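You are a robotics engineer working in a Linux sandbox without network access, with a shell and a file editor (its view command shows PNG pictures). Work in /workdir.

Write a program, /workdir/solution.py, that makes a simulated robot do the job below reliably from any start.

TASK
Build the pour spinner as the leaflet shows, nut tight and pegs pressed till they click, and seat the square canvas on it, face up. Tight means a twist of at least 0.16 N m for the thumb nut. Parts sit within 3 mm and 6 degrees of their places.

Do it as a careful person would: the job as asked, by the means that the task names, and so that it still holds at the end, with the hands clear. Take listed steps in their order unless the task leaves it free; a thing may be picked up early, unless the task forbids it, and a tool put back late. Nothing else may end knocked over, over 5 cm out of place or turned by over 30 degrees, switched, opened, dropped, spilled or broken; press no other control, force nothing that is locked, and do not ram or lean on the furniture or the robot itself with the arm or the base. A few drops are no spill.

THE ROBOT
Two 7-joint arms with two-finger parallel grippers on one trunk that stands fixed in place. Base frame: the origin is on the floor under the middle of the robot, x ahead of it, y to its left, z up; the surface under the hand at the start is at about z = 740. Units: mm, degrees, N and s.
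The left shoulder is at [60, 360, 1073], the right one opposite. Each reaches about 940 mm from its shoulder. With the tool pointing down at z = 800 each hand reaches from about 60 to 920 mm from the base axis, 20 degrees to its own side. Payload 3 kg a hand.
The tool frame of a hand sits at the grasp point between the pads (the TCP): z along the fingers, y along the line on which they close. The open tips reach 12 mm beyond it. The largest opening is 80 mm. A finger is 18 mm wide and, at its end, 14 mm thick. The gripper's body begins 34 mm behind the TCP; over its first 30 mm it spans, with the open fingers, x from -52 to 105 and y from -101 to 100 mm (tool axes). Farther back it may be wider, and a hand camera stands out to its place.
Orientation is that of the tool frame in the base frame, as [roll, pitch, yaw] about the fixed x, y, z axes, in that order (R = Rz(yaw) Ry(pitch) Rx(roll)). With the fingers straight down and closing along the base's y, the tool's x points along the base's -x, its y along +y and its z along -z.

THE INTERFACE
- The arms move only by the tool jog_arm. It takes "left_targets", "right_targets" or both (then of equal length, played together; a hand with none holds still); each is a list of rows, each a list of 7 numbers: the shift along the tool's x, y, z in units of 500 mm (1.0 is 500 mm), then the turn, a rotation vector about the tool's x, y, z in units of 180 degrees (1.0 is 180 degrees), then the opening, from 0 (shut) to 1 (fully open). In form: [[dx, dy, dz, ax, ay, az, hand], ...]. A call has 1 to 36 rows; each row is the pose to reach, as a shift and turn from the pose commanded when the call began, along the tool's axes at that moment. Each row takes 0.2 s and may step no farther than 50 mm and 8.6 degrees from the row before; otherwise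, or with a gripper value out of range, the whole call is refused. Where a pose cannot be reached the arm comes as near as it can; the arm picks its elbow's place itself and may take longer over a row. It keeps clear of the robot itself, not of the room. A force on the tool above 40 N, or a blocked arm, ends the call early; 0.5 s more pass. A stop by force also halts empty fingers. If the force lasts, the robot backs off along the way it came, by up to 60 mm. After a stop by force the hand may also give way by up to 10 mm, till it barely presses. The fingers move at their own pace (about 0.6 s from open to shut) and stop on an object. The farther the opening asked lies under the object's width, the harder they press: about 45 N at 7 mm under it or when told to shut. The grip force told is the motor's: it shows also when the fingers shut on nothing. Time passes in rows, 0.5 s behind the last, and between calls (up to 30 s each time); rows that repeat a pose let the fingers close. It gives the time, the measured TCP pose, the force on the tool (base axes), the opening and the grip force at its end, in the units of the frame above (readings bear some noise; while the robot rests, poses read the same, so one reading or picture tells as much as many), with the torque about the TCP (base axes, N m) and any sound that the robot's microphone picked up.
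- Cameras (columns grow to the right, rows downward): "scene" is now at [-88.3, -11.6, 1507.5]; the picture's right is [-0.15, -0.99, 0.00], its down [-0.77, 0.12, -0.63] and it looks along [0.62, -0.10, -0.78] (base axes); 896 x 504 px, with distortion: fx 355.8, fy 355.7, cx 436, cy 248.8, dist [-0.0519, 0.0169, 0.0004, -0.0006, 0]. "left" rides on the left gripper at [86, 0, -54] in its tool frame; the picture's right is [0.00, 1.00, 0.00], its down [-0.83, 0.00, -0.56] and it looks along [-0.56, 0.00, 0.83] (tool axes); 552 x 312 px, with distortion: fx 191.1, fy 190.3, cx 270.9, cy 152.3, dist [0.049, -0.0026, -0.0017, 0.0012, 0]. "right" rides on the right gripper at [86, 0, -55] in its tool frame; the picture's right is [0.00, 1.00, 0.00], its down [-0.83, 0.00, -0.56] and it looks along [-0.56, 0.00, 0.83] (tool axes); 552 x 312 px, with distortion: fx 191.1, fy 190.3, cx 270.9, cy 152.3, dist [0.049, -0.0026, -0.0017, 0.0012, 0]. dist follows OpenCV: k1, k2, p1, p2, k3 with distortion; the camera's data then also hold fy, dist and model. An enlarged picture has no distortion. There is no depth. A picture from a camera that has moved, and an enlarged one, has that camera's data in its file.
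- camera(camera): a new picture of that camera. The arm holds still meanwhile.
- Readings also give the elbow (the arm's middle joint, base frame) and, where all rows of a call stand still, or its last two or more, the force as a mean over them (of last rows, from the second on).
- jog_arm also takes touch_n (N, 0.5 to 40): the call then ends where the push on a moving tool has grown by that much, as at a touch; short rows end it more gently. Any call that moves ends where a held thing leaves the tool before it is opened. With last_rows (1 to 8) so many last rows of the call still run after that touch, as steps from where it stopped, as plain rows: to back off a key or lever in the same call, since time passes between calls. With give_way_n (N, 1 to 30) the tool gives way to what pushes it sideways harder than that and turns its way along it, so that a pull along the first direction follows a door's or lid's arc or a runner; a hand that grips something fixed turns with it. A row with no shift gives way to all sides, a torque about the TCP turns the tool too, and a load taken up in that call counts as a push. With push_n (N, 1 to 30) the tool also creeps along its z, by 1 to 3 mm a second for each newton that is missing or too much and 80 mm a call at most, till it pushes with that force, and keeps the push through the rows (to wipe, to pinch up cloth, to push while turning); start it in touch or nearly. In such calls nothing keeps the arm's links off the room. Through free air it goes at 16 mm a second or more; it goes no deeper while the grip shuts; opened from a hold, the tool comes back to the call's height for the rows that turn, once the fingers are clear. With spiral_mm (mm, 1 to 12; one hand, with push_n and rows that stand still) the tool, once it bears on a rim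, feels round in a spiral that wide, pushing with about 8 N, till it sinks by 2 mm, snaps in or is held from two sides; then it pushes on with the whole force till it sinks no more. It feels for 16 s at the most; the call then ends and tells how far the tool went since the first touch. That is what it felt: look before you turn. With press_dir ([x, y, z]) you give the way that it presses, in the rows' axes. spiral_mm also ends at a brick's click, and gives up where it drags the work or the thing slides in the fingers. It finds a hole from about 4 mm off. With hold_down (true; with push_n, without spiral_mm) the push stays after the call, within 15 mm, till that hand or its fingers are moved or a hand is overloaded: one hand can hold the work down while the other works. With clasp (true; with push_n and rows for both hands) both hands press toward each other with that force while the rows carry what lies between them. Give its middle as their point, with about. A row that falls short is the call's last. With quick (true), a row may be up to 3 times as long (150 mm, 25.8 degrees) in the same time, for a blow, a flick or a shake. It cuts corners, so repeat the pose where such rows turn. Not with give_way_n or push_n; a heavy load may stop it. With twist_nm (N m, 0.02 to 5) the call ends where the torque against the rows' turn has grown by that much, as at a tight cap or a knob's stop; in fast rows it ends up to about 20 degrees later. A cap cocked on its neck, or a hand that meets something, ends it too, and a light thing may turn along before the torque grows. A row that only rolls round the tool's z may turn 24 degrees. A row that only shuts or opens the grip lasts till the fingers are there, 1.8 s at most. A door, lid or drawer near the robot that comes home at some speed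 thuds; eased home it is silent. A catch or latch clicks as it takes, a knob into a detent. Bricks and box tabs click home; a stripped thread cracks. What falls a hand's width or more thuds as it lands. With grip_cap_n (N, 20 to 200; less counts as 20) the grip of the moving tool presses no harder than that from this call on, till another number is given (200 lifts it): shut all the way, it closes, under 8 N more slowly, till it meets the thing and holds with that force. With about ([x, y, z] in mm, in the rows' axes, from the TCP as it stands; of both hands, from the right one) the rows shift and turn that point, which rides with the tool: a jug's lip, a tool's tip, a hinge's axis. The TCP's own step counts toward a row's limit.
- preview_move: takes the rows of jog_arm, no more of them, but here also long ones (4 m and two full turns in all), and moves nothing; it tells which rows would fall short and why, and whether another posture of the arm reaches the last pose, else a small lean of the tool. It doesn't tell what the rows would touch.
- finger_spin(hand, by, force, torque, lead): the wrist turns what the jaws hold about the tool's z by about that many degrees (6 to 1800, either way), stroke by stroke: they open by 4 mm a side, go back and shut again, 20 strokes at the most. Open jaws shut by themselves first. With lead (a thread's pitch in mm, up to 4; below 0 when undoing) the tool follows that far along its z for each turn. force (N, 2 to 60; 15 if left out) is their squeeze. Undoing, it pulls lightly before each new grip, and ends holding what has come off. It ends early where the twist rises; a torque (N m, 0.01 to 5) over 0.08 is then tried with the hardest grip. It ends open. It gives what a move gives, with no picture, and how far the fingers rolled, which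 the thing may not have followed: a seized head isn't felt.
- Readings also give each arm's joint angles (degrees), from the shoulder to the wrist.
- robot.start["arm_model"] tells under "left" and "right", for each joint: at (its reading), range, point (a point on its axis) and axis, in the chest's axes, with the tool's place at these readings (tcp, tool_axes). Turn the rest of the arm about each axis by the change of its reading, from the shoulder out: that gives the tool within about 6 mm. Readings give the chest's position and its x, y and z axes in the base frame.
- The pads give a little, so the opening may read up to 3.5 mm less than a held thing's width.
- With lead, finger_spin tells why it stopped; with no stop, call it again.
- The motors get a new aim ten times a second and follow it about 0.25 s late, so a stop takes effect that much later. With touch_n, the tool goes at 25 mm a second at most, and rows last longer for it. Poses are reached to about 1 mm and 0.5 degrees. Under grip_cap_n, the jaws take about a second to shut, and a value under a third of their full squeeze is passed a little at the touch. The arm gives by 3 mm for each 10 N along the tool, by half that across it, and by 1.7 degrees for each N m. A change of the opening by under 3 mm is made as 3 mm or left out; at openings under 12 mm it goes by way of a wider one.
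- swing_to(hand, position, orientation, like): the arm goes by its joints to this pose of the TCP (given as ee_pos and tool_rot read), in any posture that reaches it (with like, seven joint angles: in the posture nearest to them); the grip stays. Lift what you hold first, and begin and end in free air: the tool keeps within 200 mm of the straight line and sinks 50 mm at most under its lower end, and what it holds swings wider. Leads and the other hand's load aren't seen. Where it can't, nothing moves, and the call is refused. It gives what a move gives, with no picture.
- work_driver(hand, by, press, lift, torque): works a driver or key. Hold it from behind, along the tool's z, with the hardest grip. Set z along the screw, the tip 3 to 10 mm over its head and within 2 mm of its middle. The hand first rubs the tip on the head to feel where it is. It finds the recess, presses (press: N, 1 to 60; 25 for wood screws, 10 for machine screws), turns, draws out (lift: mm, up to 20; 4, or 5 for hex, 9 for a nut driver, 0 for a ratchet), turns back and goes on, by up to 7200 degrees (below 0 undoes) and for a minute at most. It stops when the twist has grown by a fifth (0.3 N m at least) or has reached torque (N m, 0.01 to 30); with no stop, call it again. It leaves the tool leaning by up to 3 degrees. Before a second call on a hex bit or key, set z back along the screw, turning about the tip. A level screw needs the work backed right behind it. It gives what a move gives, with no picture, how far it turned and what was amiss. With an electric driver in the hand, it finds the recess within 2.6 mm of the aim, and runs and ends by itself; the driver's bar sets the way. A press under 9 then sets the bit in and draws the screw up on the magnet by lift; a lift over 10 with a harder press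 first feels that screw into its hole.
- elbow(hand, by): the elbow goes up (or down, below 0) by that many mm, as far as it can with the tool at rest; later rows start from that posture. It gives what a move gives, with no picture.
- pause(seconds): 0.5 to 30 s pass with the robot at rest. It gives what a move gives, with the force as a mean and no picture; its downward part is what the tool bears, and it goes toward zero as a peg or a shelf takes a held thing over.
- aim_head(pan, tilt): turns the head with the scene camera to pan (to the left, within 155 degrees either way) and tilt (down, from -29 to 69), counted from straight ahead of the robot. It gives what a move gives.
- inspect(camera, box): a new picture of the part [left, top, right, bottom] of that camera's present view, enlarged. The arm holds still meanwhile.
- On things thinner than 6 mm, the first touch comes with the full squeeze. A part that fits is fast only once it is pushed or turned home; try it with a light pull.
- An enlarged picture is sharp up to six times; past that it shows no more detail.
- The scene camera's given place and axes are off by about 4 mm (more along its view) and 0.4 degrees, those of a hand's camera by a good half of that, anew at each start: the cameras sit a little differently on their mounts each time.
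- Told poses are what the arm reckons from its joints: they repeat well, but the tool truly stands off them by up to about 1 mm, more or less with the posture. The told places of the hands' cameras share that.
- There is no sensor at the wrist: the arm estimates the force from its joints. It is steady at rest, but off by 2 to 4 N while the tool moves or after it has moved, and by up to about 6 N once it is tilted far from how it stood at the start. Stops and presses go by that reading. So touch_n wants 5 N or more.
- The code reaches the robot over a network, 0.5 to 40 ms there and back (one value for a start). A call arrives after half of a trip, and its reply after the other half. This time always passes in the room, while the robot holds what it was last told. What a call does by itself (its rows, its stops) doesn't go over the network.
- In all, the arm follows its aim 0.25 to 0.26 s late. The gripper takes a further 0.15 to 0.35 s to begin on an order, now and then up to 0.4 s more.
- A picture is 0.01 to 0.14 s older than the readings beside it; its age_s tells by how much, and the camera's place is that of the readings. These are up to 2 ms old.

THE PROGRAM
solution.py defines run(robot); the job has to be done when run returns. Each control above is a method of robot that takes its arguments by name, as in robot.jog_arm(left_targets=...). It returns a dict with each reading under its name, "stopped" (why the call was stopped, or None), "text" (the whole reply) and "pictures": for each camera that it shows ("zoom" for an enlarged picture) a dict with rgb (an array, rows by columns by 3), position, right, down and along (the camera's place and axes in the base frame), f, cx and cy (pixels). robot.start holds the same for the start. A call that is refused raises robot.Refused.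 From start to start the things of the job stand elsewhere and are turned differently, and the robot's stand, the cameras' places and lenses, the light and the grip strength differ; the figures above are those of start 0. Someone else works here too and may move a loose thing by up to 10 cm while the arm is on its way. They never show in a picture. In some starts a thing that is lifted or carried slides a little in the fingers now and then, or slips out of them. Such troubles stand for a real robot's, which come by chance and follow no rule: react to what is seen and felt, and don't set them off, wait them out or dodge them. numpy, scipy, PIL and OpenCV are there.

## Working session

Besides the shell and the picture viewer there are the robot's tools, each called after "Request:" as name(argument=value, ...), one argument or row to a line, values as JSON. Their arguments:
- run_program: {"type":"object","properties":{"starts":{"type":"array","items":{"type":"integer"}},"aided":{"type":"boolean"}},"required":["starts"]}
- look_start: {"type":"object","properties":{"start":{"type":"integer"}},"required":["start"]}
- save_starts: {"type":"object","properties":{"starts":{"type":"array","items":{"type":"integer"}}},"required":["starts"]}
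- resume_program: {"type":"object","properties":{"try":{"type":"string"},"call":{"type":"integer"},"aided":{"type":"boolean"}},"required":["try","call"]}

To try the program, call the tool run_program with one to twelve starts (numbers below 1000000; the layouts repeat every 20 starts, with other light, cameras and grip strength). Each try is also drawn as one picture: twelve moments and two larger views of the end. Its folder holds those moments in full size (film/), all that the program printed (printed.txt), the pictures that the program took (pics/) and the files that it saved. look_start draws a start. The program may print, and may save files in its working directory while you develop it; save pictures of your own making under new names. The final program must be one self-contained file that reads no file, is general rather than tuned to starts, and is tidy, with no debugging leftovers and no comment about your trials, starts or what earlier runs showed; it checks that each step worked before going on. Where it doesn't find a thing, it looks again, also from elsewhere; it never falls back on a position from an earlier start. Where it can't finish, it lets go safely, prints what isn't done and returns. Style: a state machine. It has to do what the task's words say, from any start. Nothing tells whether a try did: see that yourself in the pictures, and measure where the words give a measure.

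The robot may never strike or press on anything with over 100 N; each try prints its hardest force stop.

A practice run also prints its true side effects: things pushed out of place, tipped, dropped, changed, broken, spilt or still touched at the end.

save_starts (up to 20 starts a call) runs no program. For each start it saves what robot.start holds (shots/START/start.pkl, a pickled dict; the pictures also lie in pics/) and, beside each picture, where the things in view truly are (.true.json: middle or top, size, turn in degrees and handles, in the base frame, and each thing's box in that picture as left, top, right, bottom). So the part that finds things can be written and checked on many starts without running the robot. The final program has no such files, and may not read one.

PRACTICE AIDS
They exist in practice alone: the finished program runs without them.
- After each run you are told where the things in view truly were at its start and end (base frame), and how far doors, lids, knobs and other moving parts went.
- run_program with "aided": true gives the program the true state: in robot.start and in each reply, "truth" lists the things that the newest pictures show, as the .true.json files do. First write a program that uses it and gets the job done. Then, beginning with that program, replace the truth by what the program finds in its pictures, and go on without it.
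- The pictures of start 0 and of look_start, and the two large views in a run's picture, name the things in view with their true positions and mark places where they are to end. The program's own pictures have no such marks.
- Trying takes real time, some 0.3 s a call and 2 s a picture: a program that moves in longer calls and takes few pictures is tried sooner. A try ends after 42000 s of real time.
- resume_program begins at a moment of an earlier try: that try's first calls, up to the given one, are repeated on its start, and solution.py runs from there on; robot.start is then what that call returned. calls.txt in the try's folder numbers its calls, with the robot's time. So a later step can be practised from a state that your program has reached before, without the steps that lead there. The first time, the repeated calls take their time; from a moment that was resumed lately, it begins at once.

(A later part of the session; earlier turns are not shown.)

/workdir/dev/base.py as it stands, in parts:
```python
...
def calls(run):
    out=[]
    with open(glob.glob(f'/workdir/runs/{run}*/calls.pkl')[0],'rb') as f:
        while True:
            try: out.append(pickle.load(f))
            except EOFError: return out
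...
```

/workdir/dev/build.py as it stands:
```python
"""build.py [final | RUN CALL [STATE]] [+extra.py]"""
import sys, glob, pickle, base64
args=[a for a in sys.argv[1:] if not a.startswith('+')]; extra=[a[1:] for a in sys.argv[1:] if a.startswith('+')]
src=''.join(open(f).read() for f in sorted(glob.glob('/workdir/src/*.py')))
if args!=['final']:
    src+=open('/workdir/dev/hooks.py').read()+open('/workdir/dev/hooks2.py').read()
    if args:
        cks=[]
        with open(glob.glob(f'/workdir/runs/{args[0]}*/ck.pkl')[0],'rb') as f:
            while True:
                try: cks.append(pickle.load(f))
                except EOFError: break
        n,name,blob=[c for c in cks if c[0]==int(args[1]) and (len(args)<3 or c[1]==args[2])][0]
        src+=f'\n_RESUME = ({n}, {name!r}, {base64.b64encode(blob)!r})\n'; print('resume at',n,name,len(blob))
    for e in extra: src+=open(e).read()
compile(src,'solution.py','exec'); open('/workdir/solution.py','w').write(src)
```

Request:
run_program(
  starts=[0,4],
  aided=true,
)

```text
start 0: the program ran to its end; ended at 405 s after 248 calls; force stops 0; side effects: none; picture: runs/012_start0/film.png
truly, at the start (base frame, mm): thrust ring middle [392.0, 100.0, 746.0], turned 77.0 degrees; slotted hub middle [373.0, -226.0, 754.0], turned 141.0 degrees; blue spinner arm middle [567.0, 65.0, 753.0], turned -1.0 degrees; orange spinner arm middle [630.0, 115.0, 753.0], turned 3.0 degrees; square canvas middle [630.0, -332.0, 783.0], turned -93.0 degrees; thumb nut middle [488.0, -221.0, 747.0], turned -94.0 degrees; canvas peg middle [662.0, 168.0, 752.0], turned 112.0 degrees; canvas peg middle [356.0, -45.0, 752.0], turned 66.0 degrees; canvas peg middle [722.0, -133.0, 752.0], turned -120.0 degrees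; canvas peg middle [461.0, -343.0, 752.0], turned 35.0 degrees; long whisk middle [635.0, 233.0, 841.0], turned -90.0 degrees; canvas rest middle [630.0, -332.0, 757.0], turned -93.0 degrees; red-tipped battery middle [635.0, 285.0, 771.0], turned -90.0 degrees; whisk holder middle [635.0, 280.0, 814.0], turned -90.0 degrees; battery cap middle [510.0, 235.0, 752.0], turned -90.0 degrees; red-tipped battery middle [635.0, 330.0, 771.0], turned -90.0 degrees
truly, at the end (base frame, mm): slotted hub middle [609.0, -90.0, 790.0], turned 137.0 degrees; blue spinner arm middle [609.0, -90.0, 805.0], turned 137.0 degrees; orange spinner arm middle [609.0, -90.0, 805.0], turned -132.0 degrees; square canvas middle [630.0, -333.0, 783.0], turned -93.0 degrees; canvas peg middle [662.0, 168.0, 752.0], turned 112.0 degrees; canvas peg middle [356.0, -45.0, 752.0], turned 66.0 degrees; canvas peg middle [370.0, 80.0, 752.0], turned -170.0 degrees; canvas peg middle [461.0, -343.0, 752.0], turned 35.0 degrees; mixer arm middle [485.0, 634.0, 750.0], turned -90.0 degrees; green mixing beaker middle [510.0, 320.0, 779.0], turned -90.0 degrees; mixer stand base middle [595.0, 474.0, 764.0], turned -90.0 degrees; long whisk middle [635.0, 233.0, 841.0], turned -90.0 degrees; red-tipped battery middle [635.0, 330.0, 771.0], turned -90.0 degrees; canvas rest middle [630.0, -335.0, 757.0], turned -93.0 degrees; battery cap middle [510.0, 235.0, 752.0], turned -90.0 degrees; red-tipped battery middle [635.0, 285.0, 771.0], turned -90.0 degrees
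[114] slide_on orange arm: the orange arm did not go on
[135] slide_on orange arm: the orange arm did not go on
[193] check nut: the nut does not sit in its place
Not fitted: nut, peg, peg, peg, peg, canvas. Last trouble: the nut does not sit in its place.
steps done 4 cpu 14

start 4: the program ran to its end; ended at 525 s after 304 calls; force stops 0; side effects: none; picture: runs/012_start4/film.png
truly, at the start (base frame, mm): thrust ring middle [442.0, 115.0, 746.0], turned 33.0 degrees; slotted hub middle [359.0, -206.0, 754.0], turned -105.0 degrees; blue spinner arm middle [632.0, 27.0, 753.0], turned -5.0 degrees; orange spinner arm middle [622.0, 101.0, 753.0], turned -2.0 degrees; square canvas middle [686.0, -299.0, 783.0], turned -95.0 degrees; thumb nut middle [716.0, 155.0, 747.0], turned 29.0 degrees; canvas peg middle [539.0, -130.0, 752.0], turned -29.0 degrees; canvas peg middle [413.0, -64.0, 752.0], turned -69.0 degrees; canvas peg middle [555.0, -220.0, 752.0], turned 72.0 degrees; canvas peg middle [521.0, -49.0, 752.0], turned -16.0 degrees; long whisk middle [685.0, 233.0, 841.0], turned -90.0 degrees; battery cap middle [560.0, 235.0, 752.0], turned -90.0 degrees; canvas rest middle [686.0, -299.0, 757.0], turned -95.0 degrees; green mixing beaker middle [560.0, 320.0, 779.0], turned -90.0 degrees; whisk holder middle [685.0, 280.0, 814.0], turned -90.0 degrees; red-tipped battery middle [685.0, 285.0, 771.0], turned -90.0 degrees
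truly, at the end (base frame, mm): thrust ring middle [660.0, -90.0, 770.0], turned 66.0 degrees; slotted hub middle [659.0, -90.0, 790.0], turned 140.0 degrees; blue spinner arm middle [659.0, -90.0, 805.0], turned 141.0 degrees; orange spinner arm middle [659.0, -90.0, 805.0], turned 51.0 degrees; square canvas middle [686.0, -299.0, 783.0], turned -95.0 degrees; thumb nut middle [660.0, -90.0, 817.0], turned 146.0 degrees; canvas peg middle [794.0, 45.0, 752.0], turned -87.0 degrees; canvas peg middle [413.0, -64.0, 752.0], turned -69.0 degrees; canvas peg middle [509.0, -239.0, 752.0], turned -38.0 degrees; canvas peg middle [521.0, -49.0, 752.0], turned -16.0 degrees; mixer arm middle [535.0, 634.0, 750.0], turned -90.0 degrees; green mixing beaker middle [560.0, 320.0, 779.0], turned -90.0 degrees; mixer stand base middle [645.0, 475.0, 764.0], turned -90.0 degrees; battery cap middle [560.0, 235.0, 752.0], turned -90.0 degrees
d not get through: out of reach
[234] recover peg: the right arm did not get through: out of reach
[236] recover peg: the right arm did not get through: out of reach
[238] recover peg: the right arm did not get through: out of reach
[240] recover peg: the right arm did not get through: out of reach
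[242] recover peg: the right arm did not get through: out of reach
[244] recover peg: the right arm did not get through: out of reach
[246] recover peg: the right arm did not get through: out of reach
[248] recover peg: the right arm did not get through: out of reach
[250] recover peg: the right arm did not get through: out of reach
[252] recover peg: the right arm did not get through: out of reach
[254] recover peg: the right arm did not get through: out of reach
[256] recover peg: the right arm did not get through: out of reach
[258] recover peg: the right arm did not get through: out of reach
[260] recover peg: the right arm did not get through: out of reach
[262] recover peg: the right arm did not get through: out of reach
[264] recover peg: the right arm did not get through: out of reach
[266] recover peg: the right arm did not get through: out of reach
[268] recover peg: the right arm did not get through: out of reach
[270] recover peg: the right arm did not get through: out of reach
[272] recover peg: the right arm did not get through: out of reach
[274] recover peg: the right arm did not get through: out of reach
[276] recover peg: the right arm did not get through: out of reach
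[278] recover peg: the right arm did not get through: out of reach
[280] recover peg: the right arm did not get through: out of reach
[282] recover peg: the right arm did not get through: out of reach
[284] recover peg: the right arm did not get through: out of reach
[286] recover peg: the right arm did not get through: out of reach
[288] recover peg: the right arm did not get through: out of reach
[290] recover peg: the right arm did not get through: out of reach
[292] recover peg: the right arm did not get through: out of reach
[294] recover peg: the right arm did not get through: out of reach
[296] recover peg: the right arm did not get through: out of reach
[298] recover peg: the right arm did not get through: out of reach
[300] recover peg: the right arm did not get through: out of reach
[302] recover peg: the right arm did not get through: out of reach
Not fitted: peg, peg, peg, peg, canvas. Last trouble: the right arm did not get through: out of reach.
steps done 5 cpu 18
```

```bash
cd /workdir && ls -la --time-style=full-iso runs/012_start0/film.png runs/012_start4/film.png runs/012_start4/solution.py runs/012_start4/pics/000_left.png | cut -c30- && cut -c1-150 runs/012_start0/dev.txt | grep -v "== next_step\|== grasp" | head -105
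```

```text
766 1970-01-01 00:00:00.000000000 +0000 runs/012_start0/film.png
675 1970-01-01 00:00:00.000000000 +0000 runs/012_start4/film.png
455 1970-01-01 00:00:00.000000000 +0000 runs/012_start4/pics/000_left.png
888 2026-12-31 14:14:38.083106983 +0000 runs/012_start4/solution.py
[0] == survey  
[3]    refine find_flat base s=0.82 at [615.5 -94.3 740. ] d=[-0.47  1.68 -0.  ] r=[-0.  0. -0.]
[7]    refine calibrate  s=0.98 at [-1.  -1.   1.7] d=[-1.03 -0.97  1.74] r=[ 0.  0. -0.]
[15]    refine calibrate  s=1.00 at [-2.4  0.7  4.8] d=[-2.38  0.73  4.78] r=[ 0. -0. -0.]
[19]    refine survey base s=0.84 at [610.8 -90.2 740. ] d=[-4.75  4.14  0.01] r=[ 0. -0.  0.]
[22]    refine measure_base base s=0.86 at [611.  -90.1 740.3] d=[0.24 0.06 0.28] r=[ 0. -0. -0.]
[26]    refine measure_base base s=0.85 at [610.7 -90.1 740.7] d=[-0.28  0.05  0.4 ] r=[ 0. -0.  0.]
[27]    refine measure_base base s=0.85 at [610.6 -90.1 741. ] d=[-0.15 -0.01  0.3 ] r=[ 0. -0. -0.]
[30]    refine find_flat canvas s=0.89 at [ 629.1 -333.   776. ] d=[-6.93  3.01 -0.01] r=[-0.   0.  -3.2]
[30]    refine survey canvas s=0.84 at [ 630.1 -332.8  776. ] d=[1.07 0.18 0.01] r=[0.  0.  0.2]
[30]    find_parts ring 0.96 [391. 100. 747.] t0
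[30]    find_parts hub 0.86 [ 372. -226.  755.] t0
[30]    find_parts blue arm 0.83 [565.  64. 754.] t0
[30]    find_parts orange arm 0.83 [628. 114. 754.] t0
[30]    find_parts nut 0.81 [ 486. -221.  748.] t0
[30]    find_parts peg 0.95 [661. 167. 753.] t90 | 0.91 [ 460. -344.  753.] t90 | 0.88 [355. -45. 753.] t90 | 0.88 [ 720. -134.  753.] t90
[30]    refine survey leaflet s=0.96 at [766.  -35.6 741. ] d=[-2.04  0.37  0.04] r=[-0.   0.   0.6]
[30]    choose right cost 2.1 [391. 100. 755.] yaw 15 lean 0 direct
[30] == approach ring [390.55  99.64 740.98] rv[-0.  0.  0.]
[30]    choose right cost 2.1 [391. 100. 755.] yaw 15 lean 0 direct
[33]    find_parts ring 0.98 [392. 101. 747.] t0
[33]    choose right cost 0.0 [392. 101. 755.] yaw 15 lean 0 direct
[37] == offer ring 
[40]    refine fit_from ring s=0.98 at [611.3 -90.7 843.9] d=[ 0.26 -0.78  0.01] r=[-0.1  0.2 -0. ]
[40]    measure_grip True [ 0.45  0.06 13.25] rv[  23.5 -178.3    0. ]
[42] == slide_on ring 
[46] == check ring 
[47]    refine check ring s=0.89 at [610.8 -90.  765.6] d=[0.25 0.06 0.65] r=[ 0.1  0.  -0. ]
[47]    choose right cost 2.8 [ 372. -226.  756.] yaw 52 lean 0 direct
[47] == approach hub [ 371.65 -226.02  740.98] rv[ 0.  -0.  51.6]
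[47]    choose right cost 2.8 [ 372. -226.  756.] yaw 52 lean 0 direct
[50]    find_parts hub 0.89 [ 374. -226.  755.] t0
[50]    choose right cost 2.7 [ 374. -226.  756.] yaw 52 lean 0 direct
[54] == offer hub 
[57]    refine fit_from hub s=0.83 at [610.9 -90.5 844.1] d=[ 0.18 -0.13 -0.05] r=[ 0.1 -0.1  0. ]
[57]    measure_grip True [-0.17 -0.06 15.09] rv[  0.  179.8  -0. ]
[59] == slide_on hub 
[63] == check hub 
[64]    refine check hub s=0.83 at [610.5 -89.4 776.8] d=[-0.14  0.65 -0.18] r=[ 0.2 -0.2  0.1]
[64]    choose right cost 22.1 [ 719. -134.  757.] yaw 151 lean 24 release [323. 130. 758.]
[64] == approach peg [ 713.41 -147.08  752.99] rv[-47.3  80.7  47.3]
[64]    choose right cost 22.1 [ 719. -134.  757.] yaw 151 lean 24 release [323. 130. 758.]
[67]    find_parts peg 0.96 [ 722. -134.  753.] t90
[67]    choose right cost 17.2 [ 721. -133.  757.] yaw 151 lean 24 release [373.  80. 758.]
[71] == set_down peg 
[77]    choose right cost 4.9 [499.  66. 755.] yaw 179 lean 0 direct
[77] == approach blue arm [565.25  64.14 740.97] rv[ 0.   0.  -1.2]
[77]    choose right cost 4.9 [499.  66. 755.] yaw 179 lean 0 direct
[81]    refine locate blue arm s=0.93 at [567.8  65.3 740.9] d=[ 2.56  1.13 -0.11] r=[-0.  -0.   0.3]
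[81]    choose right cost 5.0 [502.  66. 755.] yaw 179 lean 0 direct
[85] == offer blue arm 
[89]    refine fit_from blue arm s=0.93 at [609.7 -90.3 844. ] d=[-0.58 -0.08 -0.01] r=[ 0.1  0.1 -0. ]
[89]    measure_grip True [66.49 -0.08 14.35] rv[-180.    -0.     0.2]
[91] == slide_on blue arm 
[95] == check blue arm 
[96]    refine check blue arm s=0.86 at [610.8 -89.9 793.1] d=[0.24 0.22 0.11] r=[0.1 0.  0.2]
[96]    choose right cost 5.1 [576. 111. 755.] yaw -177 lean 0 direct
[96] == approach orange arm [628.16 113.83 740.97] rv[0.  0.  2.6]
[96]    choose right cost 5.1 [576. 111. 755.] yaw -177 lean 0 direct
[100]    refine locate orange arm s=0.93 at [631.1 115.2 740.9] d=[ 2.98  1.4  -0.04] r=[ 0.  -0.   0.3]
[100]    choose right cost 3.2 [579. 113. 755.] yaw -177 lean 0 direct
[104] == offer orange arm 
[108]    refine fit_from orange arm s=0.89 at [611.6 -90.5 843.5] d=[ 0.48  0.1  -0.02] r=[-0.   0.  -0.2]
[108]    measure_grip True [51.58  0.13 14.28] rv[180.    0.3  -0. ]
[110] == slide_on orange arm 
[114] TROUBLE the orange arm did not go on
[114] == recover orange arm 
[114] == set_down orange arm 
[119]    choose right cost 0.0 [491. 103. 755.] yaw 60 lean 0 direct
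[119] == approach orange arm [470.39  68.02 740.99] rv[  -0.    -0.  -120.3]
[119]    choose right cost 0.0 [491. 103. 755.] yaw 60 lean 0 direct
[122]    refine locate orange arm s=0.89 at [470.5  68.3 740.9] d=[ 0.11  0.29 -0.05] r=[-0.   0.   0.4]
[122]    choose right cost 0.0 [490. 103. 755.] yaw 60 lean 0 direct
[126] == offer orange arm 
[129]    refine fit_from orange arm s=0.95 at [609.4 -91.2 844.4] d=[-0.58 -0.74 -0.01] r=[-0.6  0.6  0.1]
[129]    measure_grip True [41.02 -0.2  13.57] rv[-180.     0.2    1.3]
[131] == slide_on orange arm 
[135] TROUBLE the orange arm did not go on
[135] == recover orange arm 
[135] == set_down orange arm 
[140]    choose right cost 0.0 [490. 103. 755.] yaw 60 lean 0 direct
[140] == approach orange arm [470.51  67.84 740.99] rv[  -0.    -0.  -119.8]
[140]    choose right cost 0.0 [490. 103. 755.] yaw 60 lean 0 direct
[143]    refine locate orange arm s=0.95 at [470.6  68.3 741. ] d=[ 0.09  0.44 -0.03] r=[-0.   0.  -0.4]
[143]    choose right cost 0.0 [491. 103. 755.] yaw 60 lean 0 direct
[147] == offer orange arm 
[150]    refine fit_from orange arm s=0.89 at [610.1 -90.3 844.1] d=[ 0.05 -0.02 -0.01] r=[-0.4  0.4  0.1]
[150]    measure_grip True [39.67 -0.23 13.66] rv[180.   -0.2  -1. ]
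[152] == slide_on orange arm 
[158] == check orange arm 
[159]    refine check orange arm s=0.84 at [610.3 -89.9 792.5] d=[-0.28  0.17 -0.49] r=[-0.1  0.   0. ]
[159]    choose right cost 0.4 [ 486. -221.  755.] yaw -0 lean 0 direct
[159] == approach nut [ 486.24 -221.05  740.98] rv[-0.  0. -0.]
[159]    choose right cost 0.4 [ 486. -221.  755.] yaw -0 lean 0 direct
[162]    find_parts nut 0.77 [ 488. -221.  748.] t0
[162]    choose right cost 0.5 [ 488. -221.  755.] yaw -0 lean 0 direct
[166] == offer nut 
[170]    refine fit_from nut s=0.66 at [610.4 -90.2 844.5] d=[-0.04  0.15 -0.  ] r=[-0.8 -0.8  0. ]
[170]    measure_grip True [ 5.51  0.12 11.7 ] rv[  0.  164.1  -0. ]
[170] == set_down nut 
[175]    choose right cost 0.2 [470.  69. 755.] yaw 170 lean 0 direct
[175] == approach nut [470.38  68.54 740.99] rv[  0.   0. 140.]
[175]    choose right cost 0.2 [470.  69. 755.] yaw 170 lean 0 direct
[178]    find_parts nut 0.79 [467.  72. 748.] t0
[178]    choose right cost 0.0 [467.  72. 755.] yaw 165 lean 0 direct
```

```bash
cd /workdir
grep -n "TROUBLE" runs/012_start4/dev.txt | head -5
```

```text
138:[192] TROUBLE the right arm did not get through: out of reach
140:[194] TROUBLE the right arm did not get through: out of reach
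142:[196] TROUBLE the right arm did not get through: out of reach
144:[198] TROUBLE the right arm did not get through: out of reach
146:[200] TROUBLE the right arm did not get through: out of reach
```

```bash
cd /workdir && ls && ls src dev runs && wc -l src/*
```

```text
dev
pics
runs
shots
solution.py
src
start0
dev:
H0.pkl
base.py
build.py
e1.py
ex3.py
exp.sh
hooks.py
hooks2.py
lib0.py
m1.py
m2.py
m3.py
meas.py
mont.py
t1.py
t2.py
t3.py
t4.py
t5.py
t6.py
t7.py
t8.py

runs:
002_start1
003_start0
004_start0
005_start0
006_start0
007_start0
008_start0
009_start0
010_start0
010_start1
010_start3
010_start4
010_start5
010_start6
011_start0
012_start0
012_start4

src:
00_head.py
10_geom.py
20_shape.py
25_kit.py
30_kin.py
40_view.py
45_fit.py
50_arm.py
55_bench.py
58_plan.py
70_job.py
   13 src/00_head.py
  107 src/10_geom.py
  110 src/20_shape.py
  108 src/25_kit.py
   71 src/30_kin.py
  111 src/40_view.py
  207 src/45_fit.py
  162 src/50_arm.py
  108 src/55_bench.py
  156 src/58_plan.py
  480 src/70_job.py
 1633 total
```

```bash
cd /workdir && cat src/00_head* src/10_geom* src/20_shape* src/25_kit*
```

```text
"""Builds the pour spinner from its kit and seats the square canvas on it."""

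import math
from collections import Counter, namedtuple
from enum import Enum, auto
from functools import cached_property, lru_cache
from itertools import product

import cv2
import numpy as np
from scipy.spatial import ConvexHull
from scipy.spatial.transform import Rotation

# ------------------------------------------------------------------ geometry

UP = np.array([0.0, 0.0, 1.0])


def vec(*values):
    return np.array(values, float)


def unit(v):
    v = np.asarray(v, float)
    return v / np.maximum(np.linalg.norm(v, axis=-1, keepdims=True), 1e-12)


def norm(v):
    return float(np.linalg.norm(v))


def turn(rotvec):
    """Rotation matrix of a rotation vector in degrees."""
    return cv2.Rodrigues(np.radians(np.asarray(rotvec, float)))[0]


def turn_of(R):
    """Rotation vector, in degrees, of a rotation matrix."""
    return Rotation.from_matrix(R).as_rotvec(degrees=True)


def heading(degrees):
    return vec(math.cos(math.radians(degrees)), math.sin(math.radians(degrees)), 0)


def bearing(v):
    return math.degrees(math.atan2(v[1], v[0]))


def wrap(degrees, period=360.0):
    return (degrees + period / 2) % period - period / 2


def angle_between(a, b):
    return math.degrees(math.acos(float(np.clip(unit(a) @ unit(b), -1, 1))))


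def turn_onto(a, b):
    """The smallest rotation that takes direction a to direction b."""
    return turn(unit(np.cross(a, b)) * angle_between(a, b))


class Pose:
    """A rigid transform: position p and rotation matrix R."""

    def __init__(self, p=(0, 0, 0), R=None):
        self.p = np.array(p, float)
        self.R = np.eye(3) if R is None else R

    def __matmul__(self, other):
        return Pose(self.p + self.R @ other.p, self.R @ other.R)

    def __call__(self, points):
        return np.asarray(points, float) @ self.R.T + self.p

    def inv(self):
        return Pose(-self.R.T @ self.p, self.R.T)

    def shifted(self, by):
        return Pose(self.p + by, self.R)

    def raised(self, by):
        return self.shifted(UP * by)

    def at_height(self, z):
        return self.raised(z - self.p[2])

    def turned(self, R, about=None):
        about = self.p if about is None else about
        return Pose(about + R @ (self.p - about), R @ self.R)

    def toward(self, other, share):
        return Pose(self.p + (other.p - self.p) * share, turn(turn_of(other.R @ self.R.T) * share) @ self.R)

    def gap(self, other):
        """Distance in mm and angle in degrees to another pose."""
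        cosine = (np.sum(self.R * other.R) - 1) / 2
        return norm(other.p - self.p), math.degrees(math.acos(min(1.0, max(-1.0, cosine))))

    @property
    def yaw(self):
        return bearing(self.R[:, 0])

    @property
    def tilt(self):
        return angle_between(self.R[:, 2], UP)


def level(p, yaw=0.0):
    return Pose(p, turn(UP * yaw))


def fingers_down(yaw):
    """Tool axes with the fingers down and the hand camera looking toward the bearing yaw."""
    return turn(UP * yaw) @ np.diag([-1.0, 1.0, -1.0])


def hand_yaw(pose):
    return bearing(-turn_onto(pose.R[:, 2], -UP) @ pose.R[:, 0])

# ------------------------------------------------------------------ shapes

class Shape:
    """A rigid thing as sampled edges, round walls and convex solids, in its own frame."""

    def __init__(self, spacing=1.5):
        self.spacing = spacing
        self.points = np.zeros((0, 3))
        self.tangents = np.zeros((0, 3))
        self.walls = []
        self.solids = []
        self.hulls = []

    def _add(self, points, tangents):
        self.points = np.vstack([self.points, points])
        self.tangents = np.vstack([self.tangents, tangents])
        return self

    def _segment(self, a, b):
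        count = max(2, int(norm(b - a) / self.spacing))
        share = ((np.arange(count) + 0.5) / count)[:, None]
        return a + (b - a) * share, np.tile(unit(b - a), (count, 1))

    def line(self, a, b):
        return self._add(*self._segment(vec(*a), vec(*b)))

    def circle(self, radius, z, x=0.0):
        count = max(24, int(2 * math.pi * radius / self.spacing))
        a = np.arange(count) * 2 * math.pi / count
        points = np.column_stack([x + radius * np.cos(a), radius * np.sin(a), np.full(count, float(z))])
        return self._add(points, np.column_stack([-np.sin(a), np.cos(a), 0 * a]))

    def solid(self, corners):
        corners = np.array(corners, float)
        self.hulls.append(corners)
        self.solids.append(np.unique(np.round(ConvexHull(corners).equations, 5), axis=0))
        return self

    def block(self, xs, ys, zs, taper=0.0, edges="top side foot"):
        def ring(z, inset):
            x0, x1, y0, y1 = min(xs) + inset, max(xs) - inset, min(ys) + inset, max(ys) - inset
            return [(x0, y0, z), (x1, y0, z), (x1, y1, z), (x0, y1, z)]
        foot, top = ring(zs[0], 0), ring(zs[1], taper)
        for k in range(4):
            for kind, a, b in (("foot", foot[k - 1], foot[k]), ("top", top[k - 1], top[k]), ("side", foot[k], top[k])):
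                if kind in edges:
                    self.line(a, b)
        return self.solid(foot + top)

    def round(self, radii, zs, x=0.0, edges="top side foot"):
        for kind, radius, z in zip(("foot", "top"), radii, zs):
            if kind in edges:
                self.circle(radius, z, x)
        if "side" in edges:
            self.walls.append((x, radii, zs))
        return self.solid([vec(x, 0, z) + radius * heading(a)
                           for radius, z in zip(radii, zs) for a in range(0, 360, 10)])

    def add(self, other, pose, edges=True):
        """Takes in another shape; without edges it only hides what lies behind it."""
        for corners in other.hulls:
            self.solid(pose(corners))
        return self._add(pose(other.points), other.tangents @ pose.R.T) if edges else self

    def hides(self, points, eye, inset=0.12):
        """Which of the points lie behind or inside the solids, seen from eye."""
        hidden = np.zeros(len(points), bool)
        for planes in self.solids:
            near = points @ planes[:, :3].T + planes[:, 3] + inset
            rate = planes[:, :3] @ eye + planes[:, 3] + inset - near
            crossing = -near / np.where(np.abs(rate) < 1e-9, 1e-9, rate)
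            enter = np.where(rate <= -1e-9, crossing, 0).max(1).clip(0)
            leave = np.where(rate > -1e-9, crossing, 1).min(1).clip(None, 1)
            hidden |= enter < leave
        return hidden

    def outline(self, eye):
        """Points and tangents of all the edges that show from eye."""
        points, tangents = [self.points], [self.tangents]
        for x, (r0, r1), (z0, z1) in self.walls:
            sight = eye - vec(x, 0, z0)
            cosine = (r0 + (r1 - r0) * sight[2] / (z1 - z0)) / max(norm(sight[:2]), 1e-6)
            if abs(cosine) < 0.95:
                for side in (-1, 1):
                    out = heading(bearing(sight) + side * math.degrees(math.acos(cosine)))
                    line = self._segment(vec(x, 0, z0) + r0 * out, vec(x, 0, z1) + r1 * out)
                    points.append(line[0])
                    tangents.append(line[1])
        points, tangents = np.vstack(points), np.vstack(tangents)
        shown = ~self.hides(points, eye)
        return points[shown], tangents[shown]

    @cached_property
    def corners(self):
        return np.vstack(self.hulls)

    @cached_property
    def middle(self):
        return (self.points.min(0) + self.points.max(0)) / 2

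    @cached_property
    def cloud(self):
        """Points that fill the shape, for keeping clear of it."""
        axes = [np.linspace(low + 0.2, high - 0.2, int((high - low) / 6) + 2)
                for low, high in zip(self.corners.min(0), self.corners.max(0))]
        grid = np.stack(np.meshgrid(*axes), -1).reshape(-1, 3)
        inside = np.any([(grid @ planes[:, :3].T + planes[:, 3]).max(1) < 0 for planes in self.solids], axis=0)
        return np.vstack([grid[inside], self.points[::4]])


# ------------------------------------------------------------------ the kit (mm)

DISC_RIM, SPINDLE_FOOT, SPINDLE_SHOULDER, SPINDLE_TOP = 12.0, 24.0, 68.4, 81.0
STUD_REACH, STUD_HEIGHT, PEG_BODY = 88.5, 10.0, 20.0
REST_TOP, REST_HALF_WIDTH, CANVAS_HALF, CANVAS_THICKNESS = 35.0, 43.0, 90.0, 16.0
LEAFLET_HALF_WIDTH, LEAFLET_LEAN = 210.0, 30.0

# The height of each part's underside over the bench once it is fitted, and the width by which it is gripped.
SEATS = {"ring": 24.0, "hub": 36.0, "blue arm": 52.0, "orange arm": 52.0, "nut": 70.0, "peg": 68.0, "canvas": 88.0}
WIDTHS = {"ring": 36.0, "hub": 50.0, "blue arm": 24.0, "orange arm": 24.0, "nut": 29.5, "peg": 24.0, "canvas": 16.0}


def base_shape():
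    shape = Shape(1.5).round((70, 70), (0, DISC_RIM)).round((70, 6), (DISC_RIM, SPINDLE_FOOT), edges="")
    shape.spacing = 0.6
    shape.round((6, 6), (SPINDLE_FOOT, SPINDLE_SHOULDER), edges="top side")
    shape.round((4, 4), (SPINDLE_SHOULDER, 79.2), edges="top side")
    return shape.round((4, 3), (79.2, SPINDLE_TOP), edges="top")


def hub_shape():
    shape = Shape(1).block((-25, 25), (-25, 25), (0, 15.8)).circle(6.7, 15.8).circle(6.7, 0)
    for x, y in ((1, 1), (1, -1), (-1, 1), (-1, -1)):
        xs, ys = (12.5 * x, 25 * x), (12.5 * y, 25 * y)
        shape.block(xs, ys, (15, 26), edges="top side").block(xs, ys, (26, 29), 2, "top side")
    return shape


def arm_shape(bridge):
    shape = Shape(1.5).block((-12.4, 12.4), (-12, 12), bridge)
    for side in (-1, 1):
        shape.block((12.4 * side, 104 * side), (-12, 12), (0, 15.8))
    shape.spacing = 0.8
    for x in (-STUD_REACH, STUD_REACH):
        shape.round((4, 4), (15.8, 24.5), x, "top side").round((4, 2.5), (24.5, 26), x, "top")
    return shape.circle(6.6, bridge[0]).circle(6.6, bridge[1])


def peg_shape():
    shape = Shape(0.8).round((12, 12), (0, PEG_BODY)).circle(4.4, 0)
    shape.round((5, 5), (PEG_BODY, 24.2), edges="side foot")
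    return shape.round((5, 2), (24.2, 29), edges="side top")


def rest_shape():
    shape = Shape(3)
    for side in (-1, 1):
        shape.block((-95, 95), (27 * side, REST_HALF_WIDTH * side), (0, REST_TOP))
    return shape


def leaflet_shape():
    """The leaning board, from the middle of its foot."""
    board = Shape(6).block((0, 6), (-LEAFLET_HALF_WIDTH, LEAFLET_HALF_WIDTH), (0, 300))
    return Shape().add(board, Pose(UP * 4, turn((0, LEAFLET_LEAN, 0))))


def pads_shape(opening):
    """The edges of the finger pads that the hand's own camera sees, in the tool frame."""
    shape = Shape(0.5)
    for side in (-1, 1):
        face, root, back = (side * (opening / 2 + depth) for depth in (1.0, 8.4, 9.5))
        shape.line((8.75, back, -5), (8.75, back, 8)).line((8, root, -6), (-8, root, -6))
        shape.line((-8.75, face, -6), (-8.75, root, -6)).line((8.75, face, 9.2), (8.75, root, 9.2))
    return shape


SHAPES = {
    "base": base_shape(),
    "ring": Shape(0.8).round((18, 18), (0, 12)).circle(6.5, 12).circle(6.5, 0),
    "hub": hub_shape(),
    "blue arm": arm_shape((0, 7.7)),
    "orange arm": arm_shape((8.2, 15.8)),
    "nut": Shape(0.8).round((14.5, 14.5), (0, 14)),
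    "peg": peg_shape(),
    "canvas": Shape(3).block((-CANVAS_HALF, CANVAS_HALF), (-CANVAS_HALF, CANVAS_HALF), (0, CANVAS_THICKNESS)),
    "rest": rest_shape(),
    "leaflet": leaflet_shape(),
}


def finger_boxes(opening):
    """The two fingers as boxes (x, y and z ranges) in the tool frame."""
    boxes = []
    for side in (-1, 1):
        for width, inner, outer, zs in ((9, 0, 14, (-6, 12)), (10, 8, 20, (-14, -6)), (11, 12, 26, (-34, -14))):
            boxes.append(((-width, width), sorted((side * (opening / 2 + inner), side * (opening / 2 + outer))), zs))
    return boxes


HAND_BOXES = [
    ((-20, 20), (-94, 94), (-40, -34)), ((-24, 24), (-100, 100), (-125, -40)),
    ((-52, -28), (-17, 17), (-80, -45)), ((78, 98), (-15, 15), (-82, -51)),
    ((30, 110), (-15, 15), (-96, -62)), ((-46, 46), (-46, 46), (-290, -90)),
]


def box_skin(box, spacing):
    axes = [np.linspace(low, high, math.ceil((high - low) / spacing) + 1) for low, high in box]
    grid = np.stack(np.meshgrid(*axes), -1).reshape(-1, 3)
    return grid[((grid == grid.min(0)) | (grid == grid.max(0))).any(1)]


@lru_cache
def hand_cloud(opening):
    """Points on the skin of the hand, in the tool frame."""
    return np.vstack([box_skin(box, 4) for box in finger_boxes(opening)] + [box_skin(box, 9) for box in HAND_BOXES])
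```

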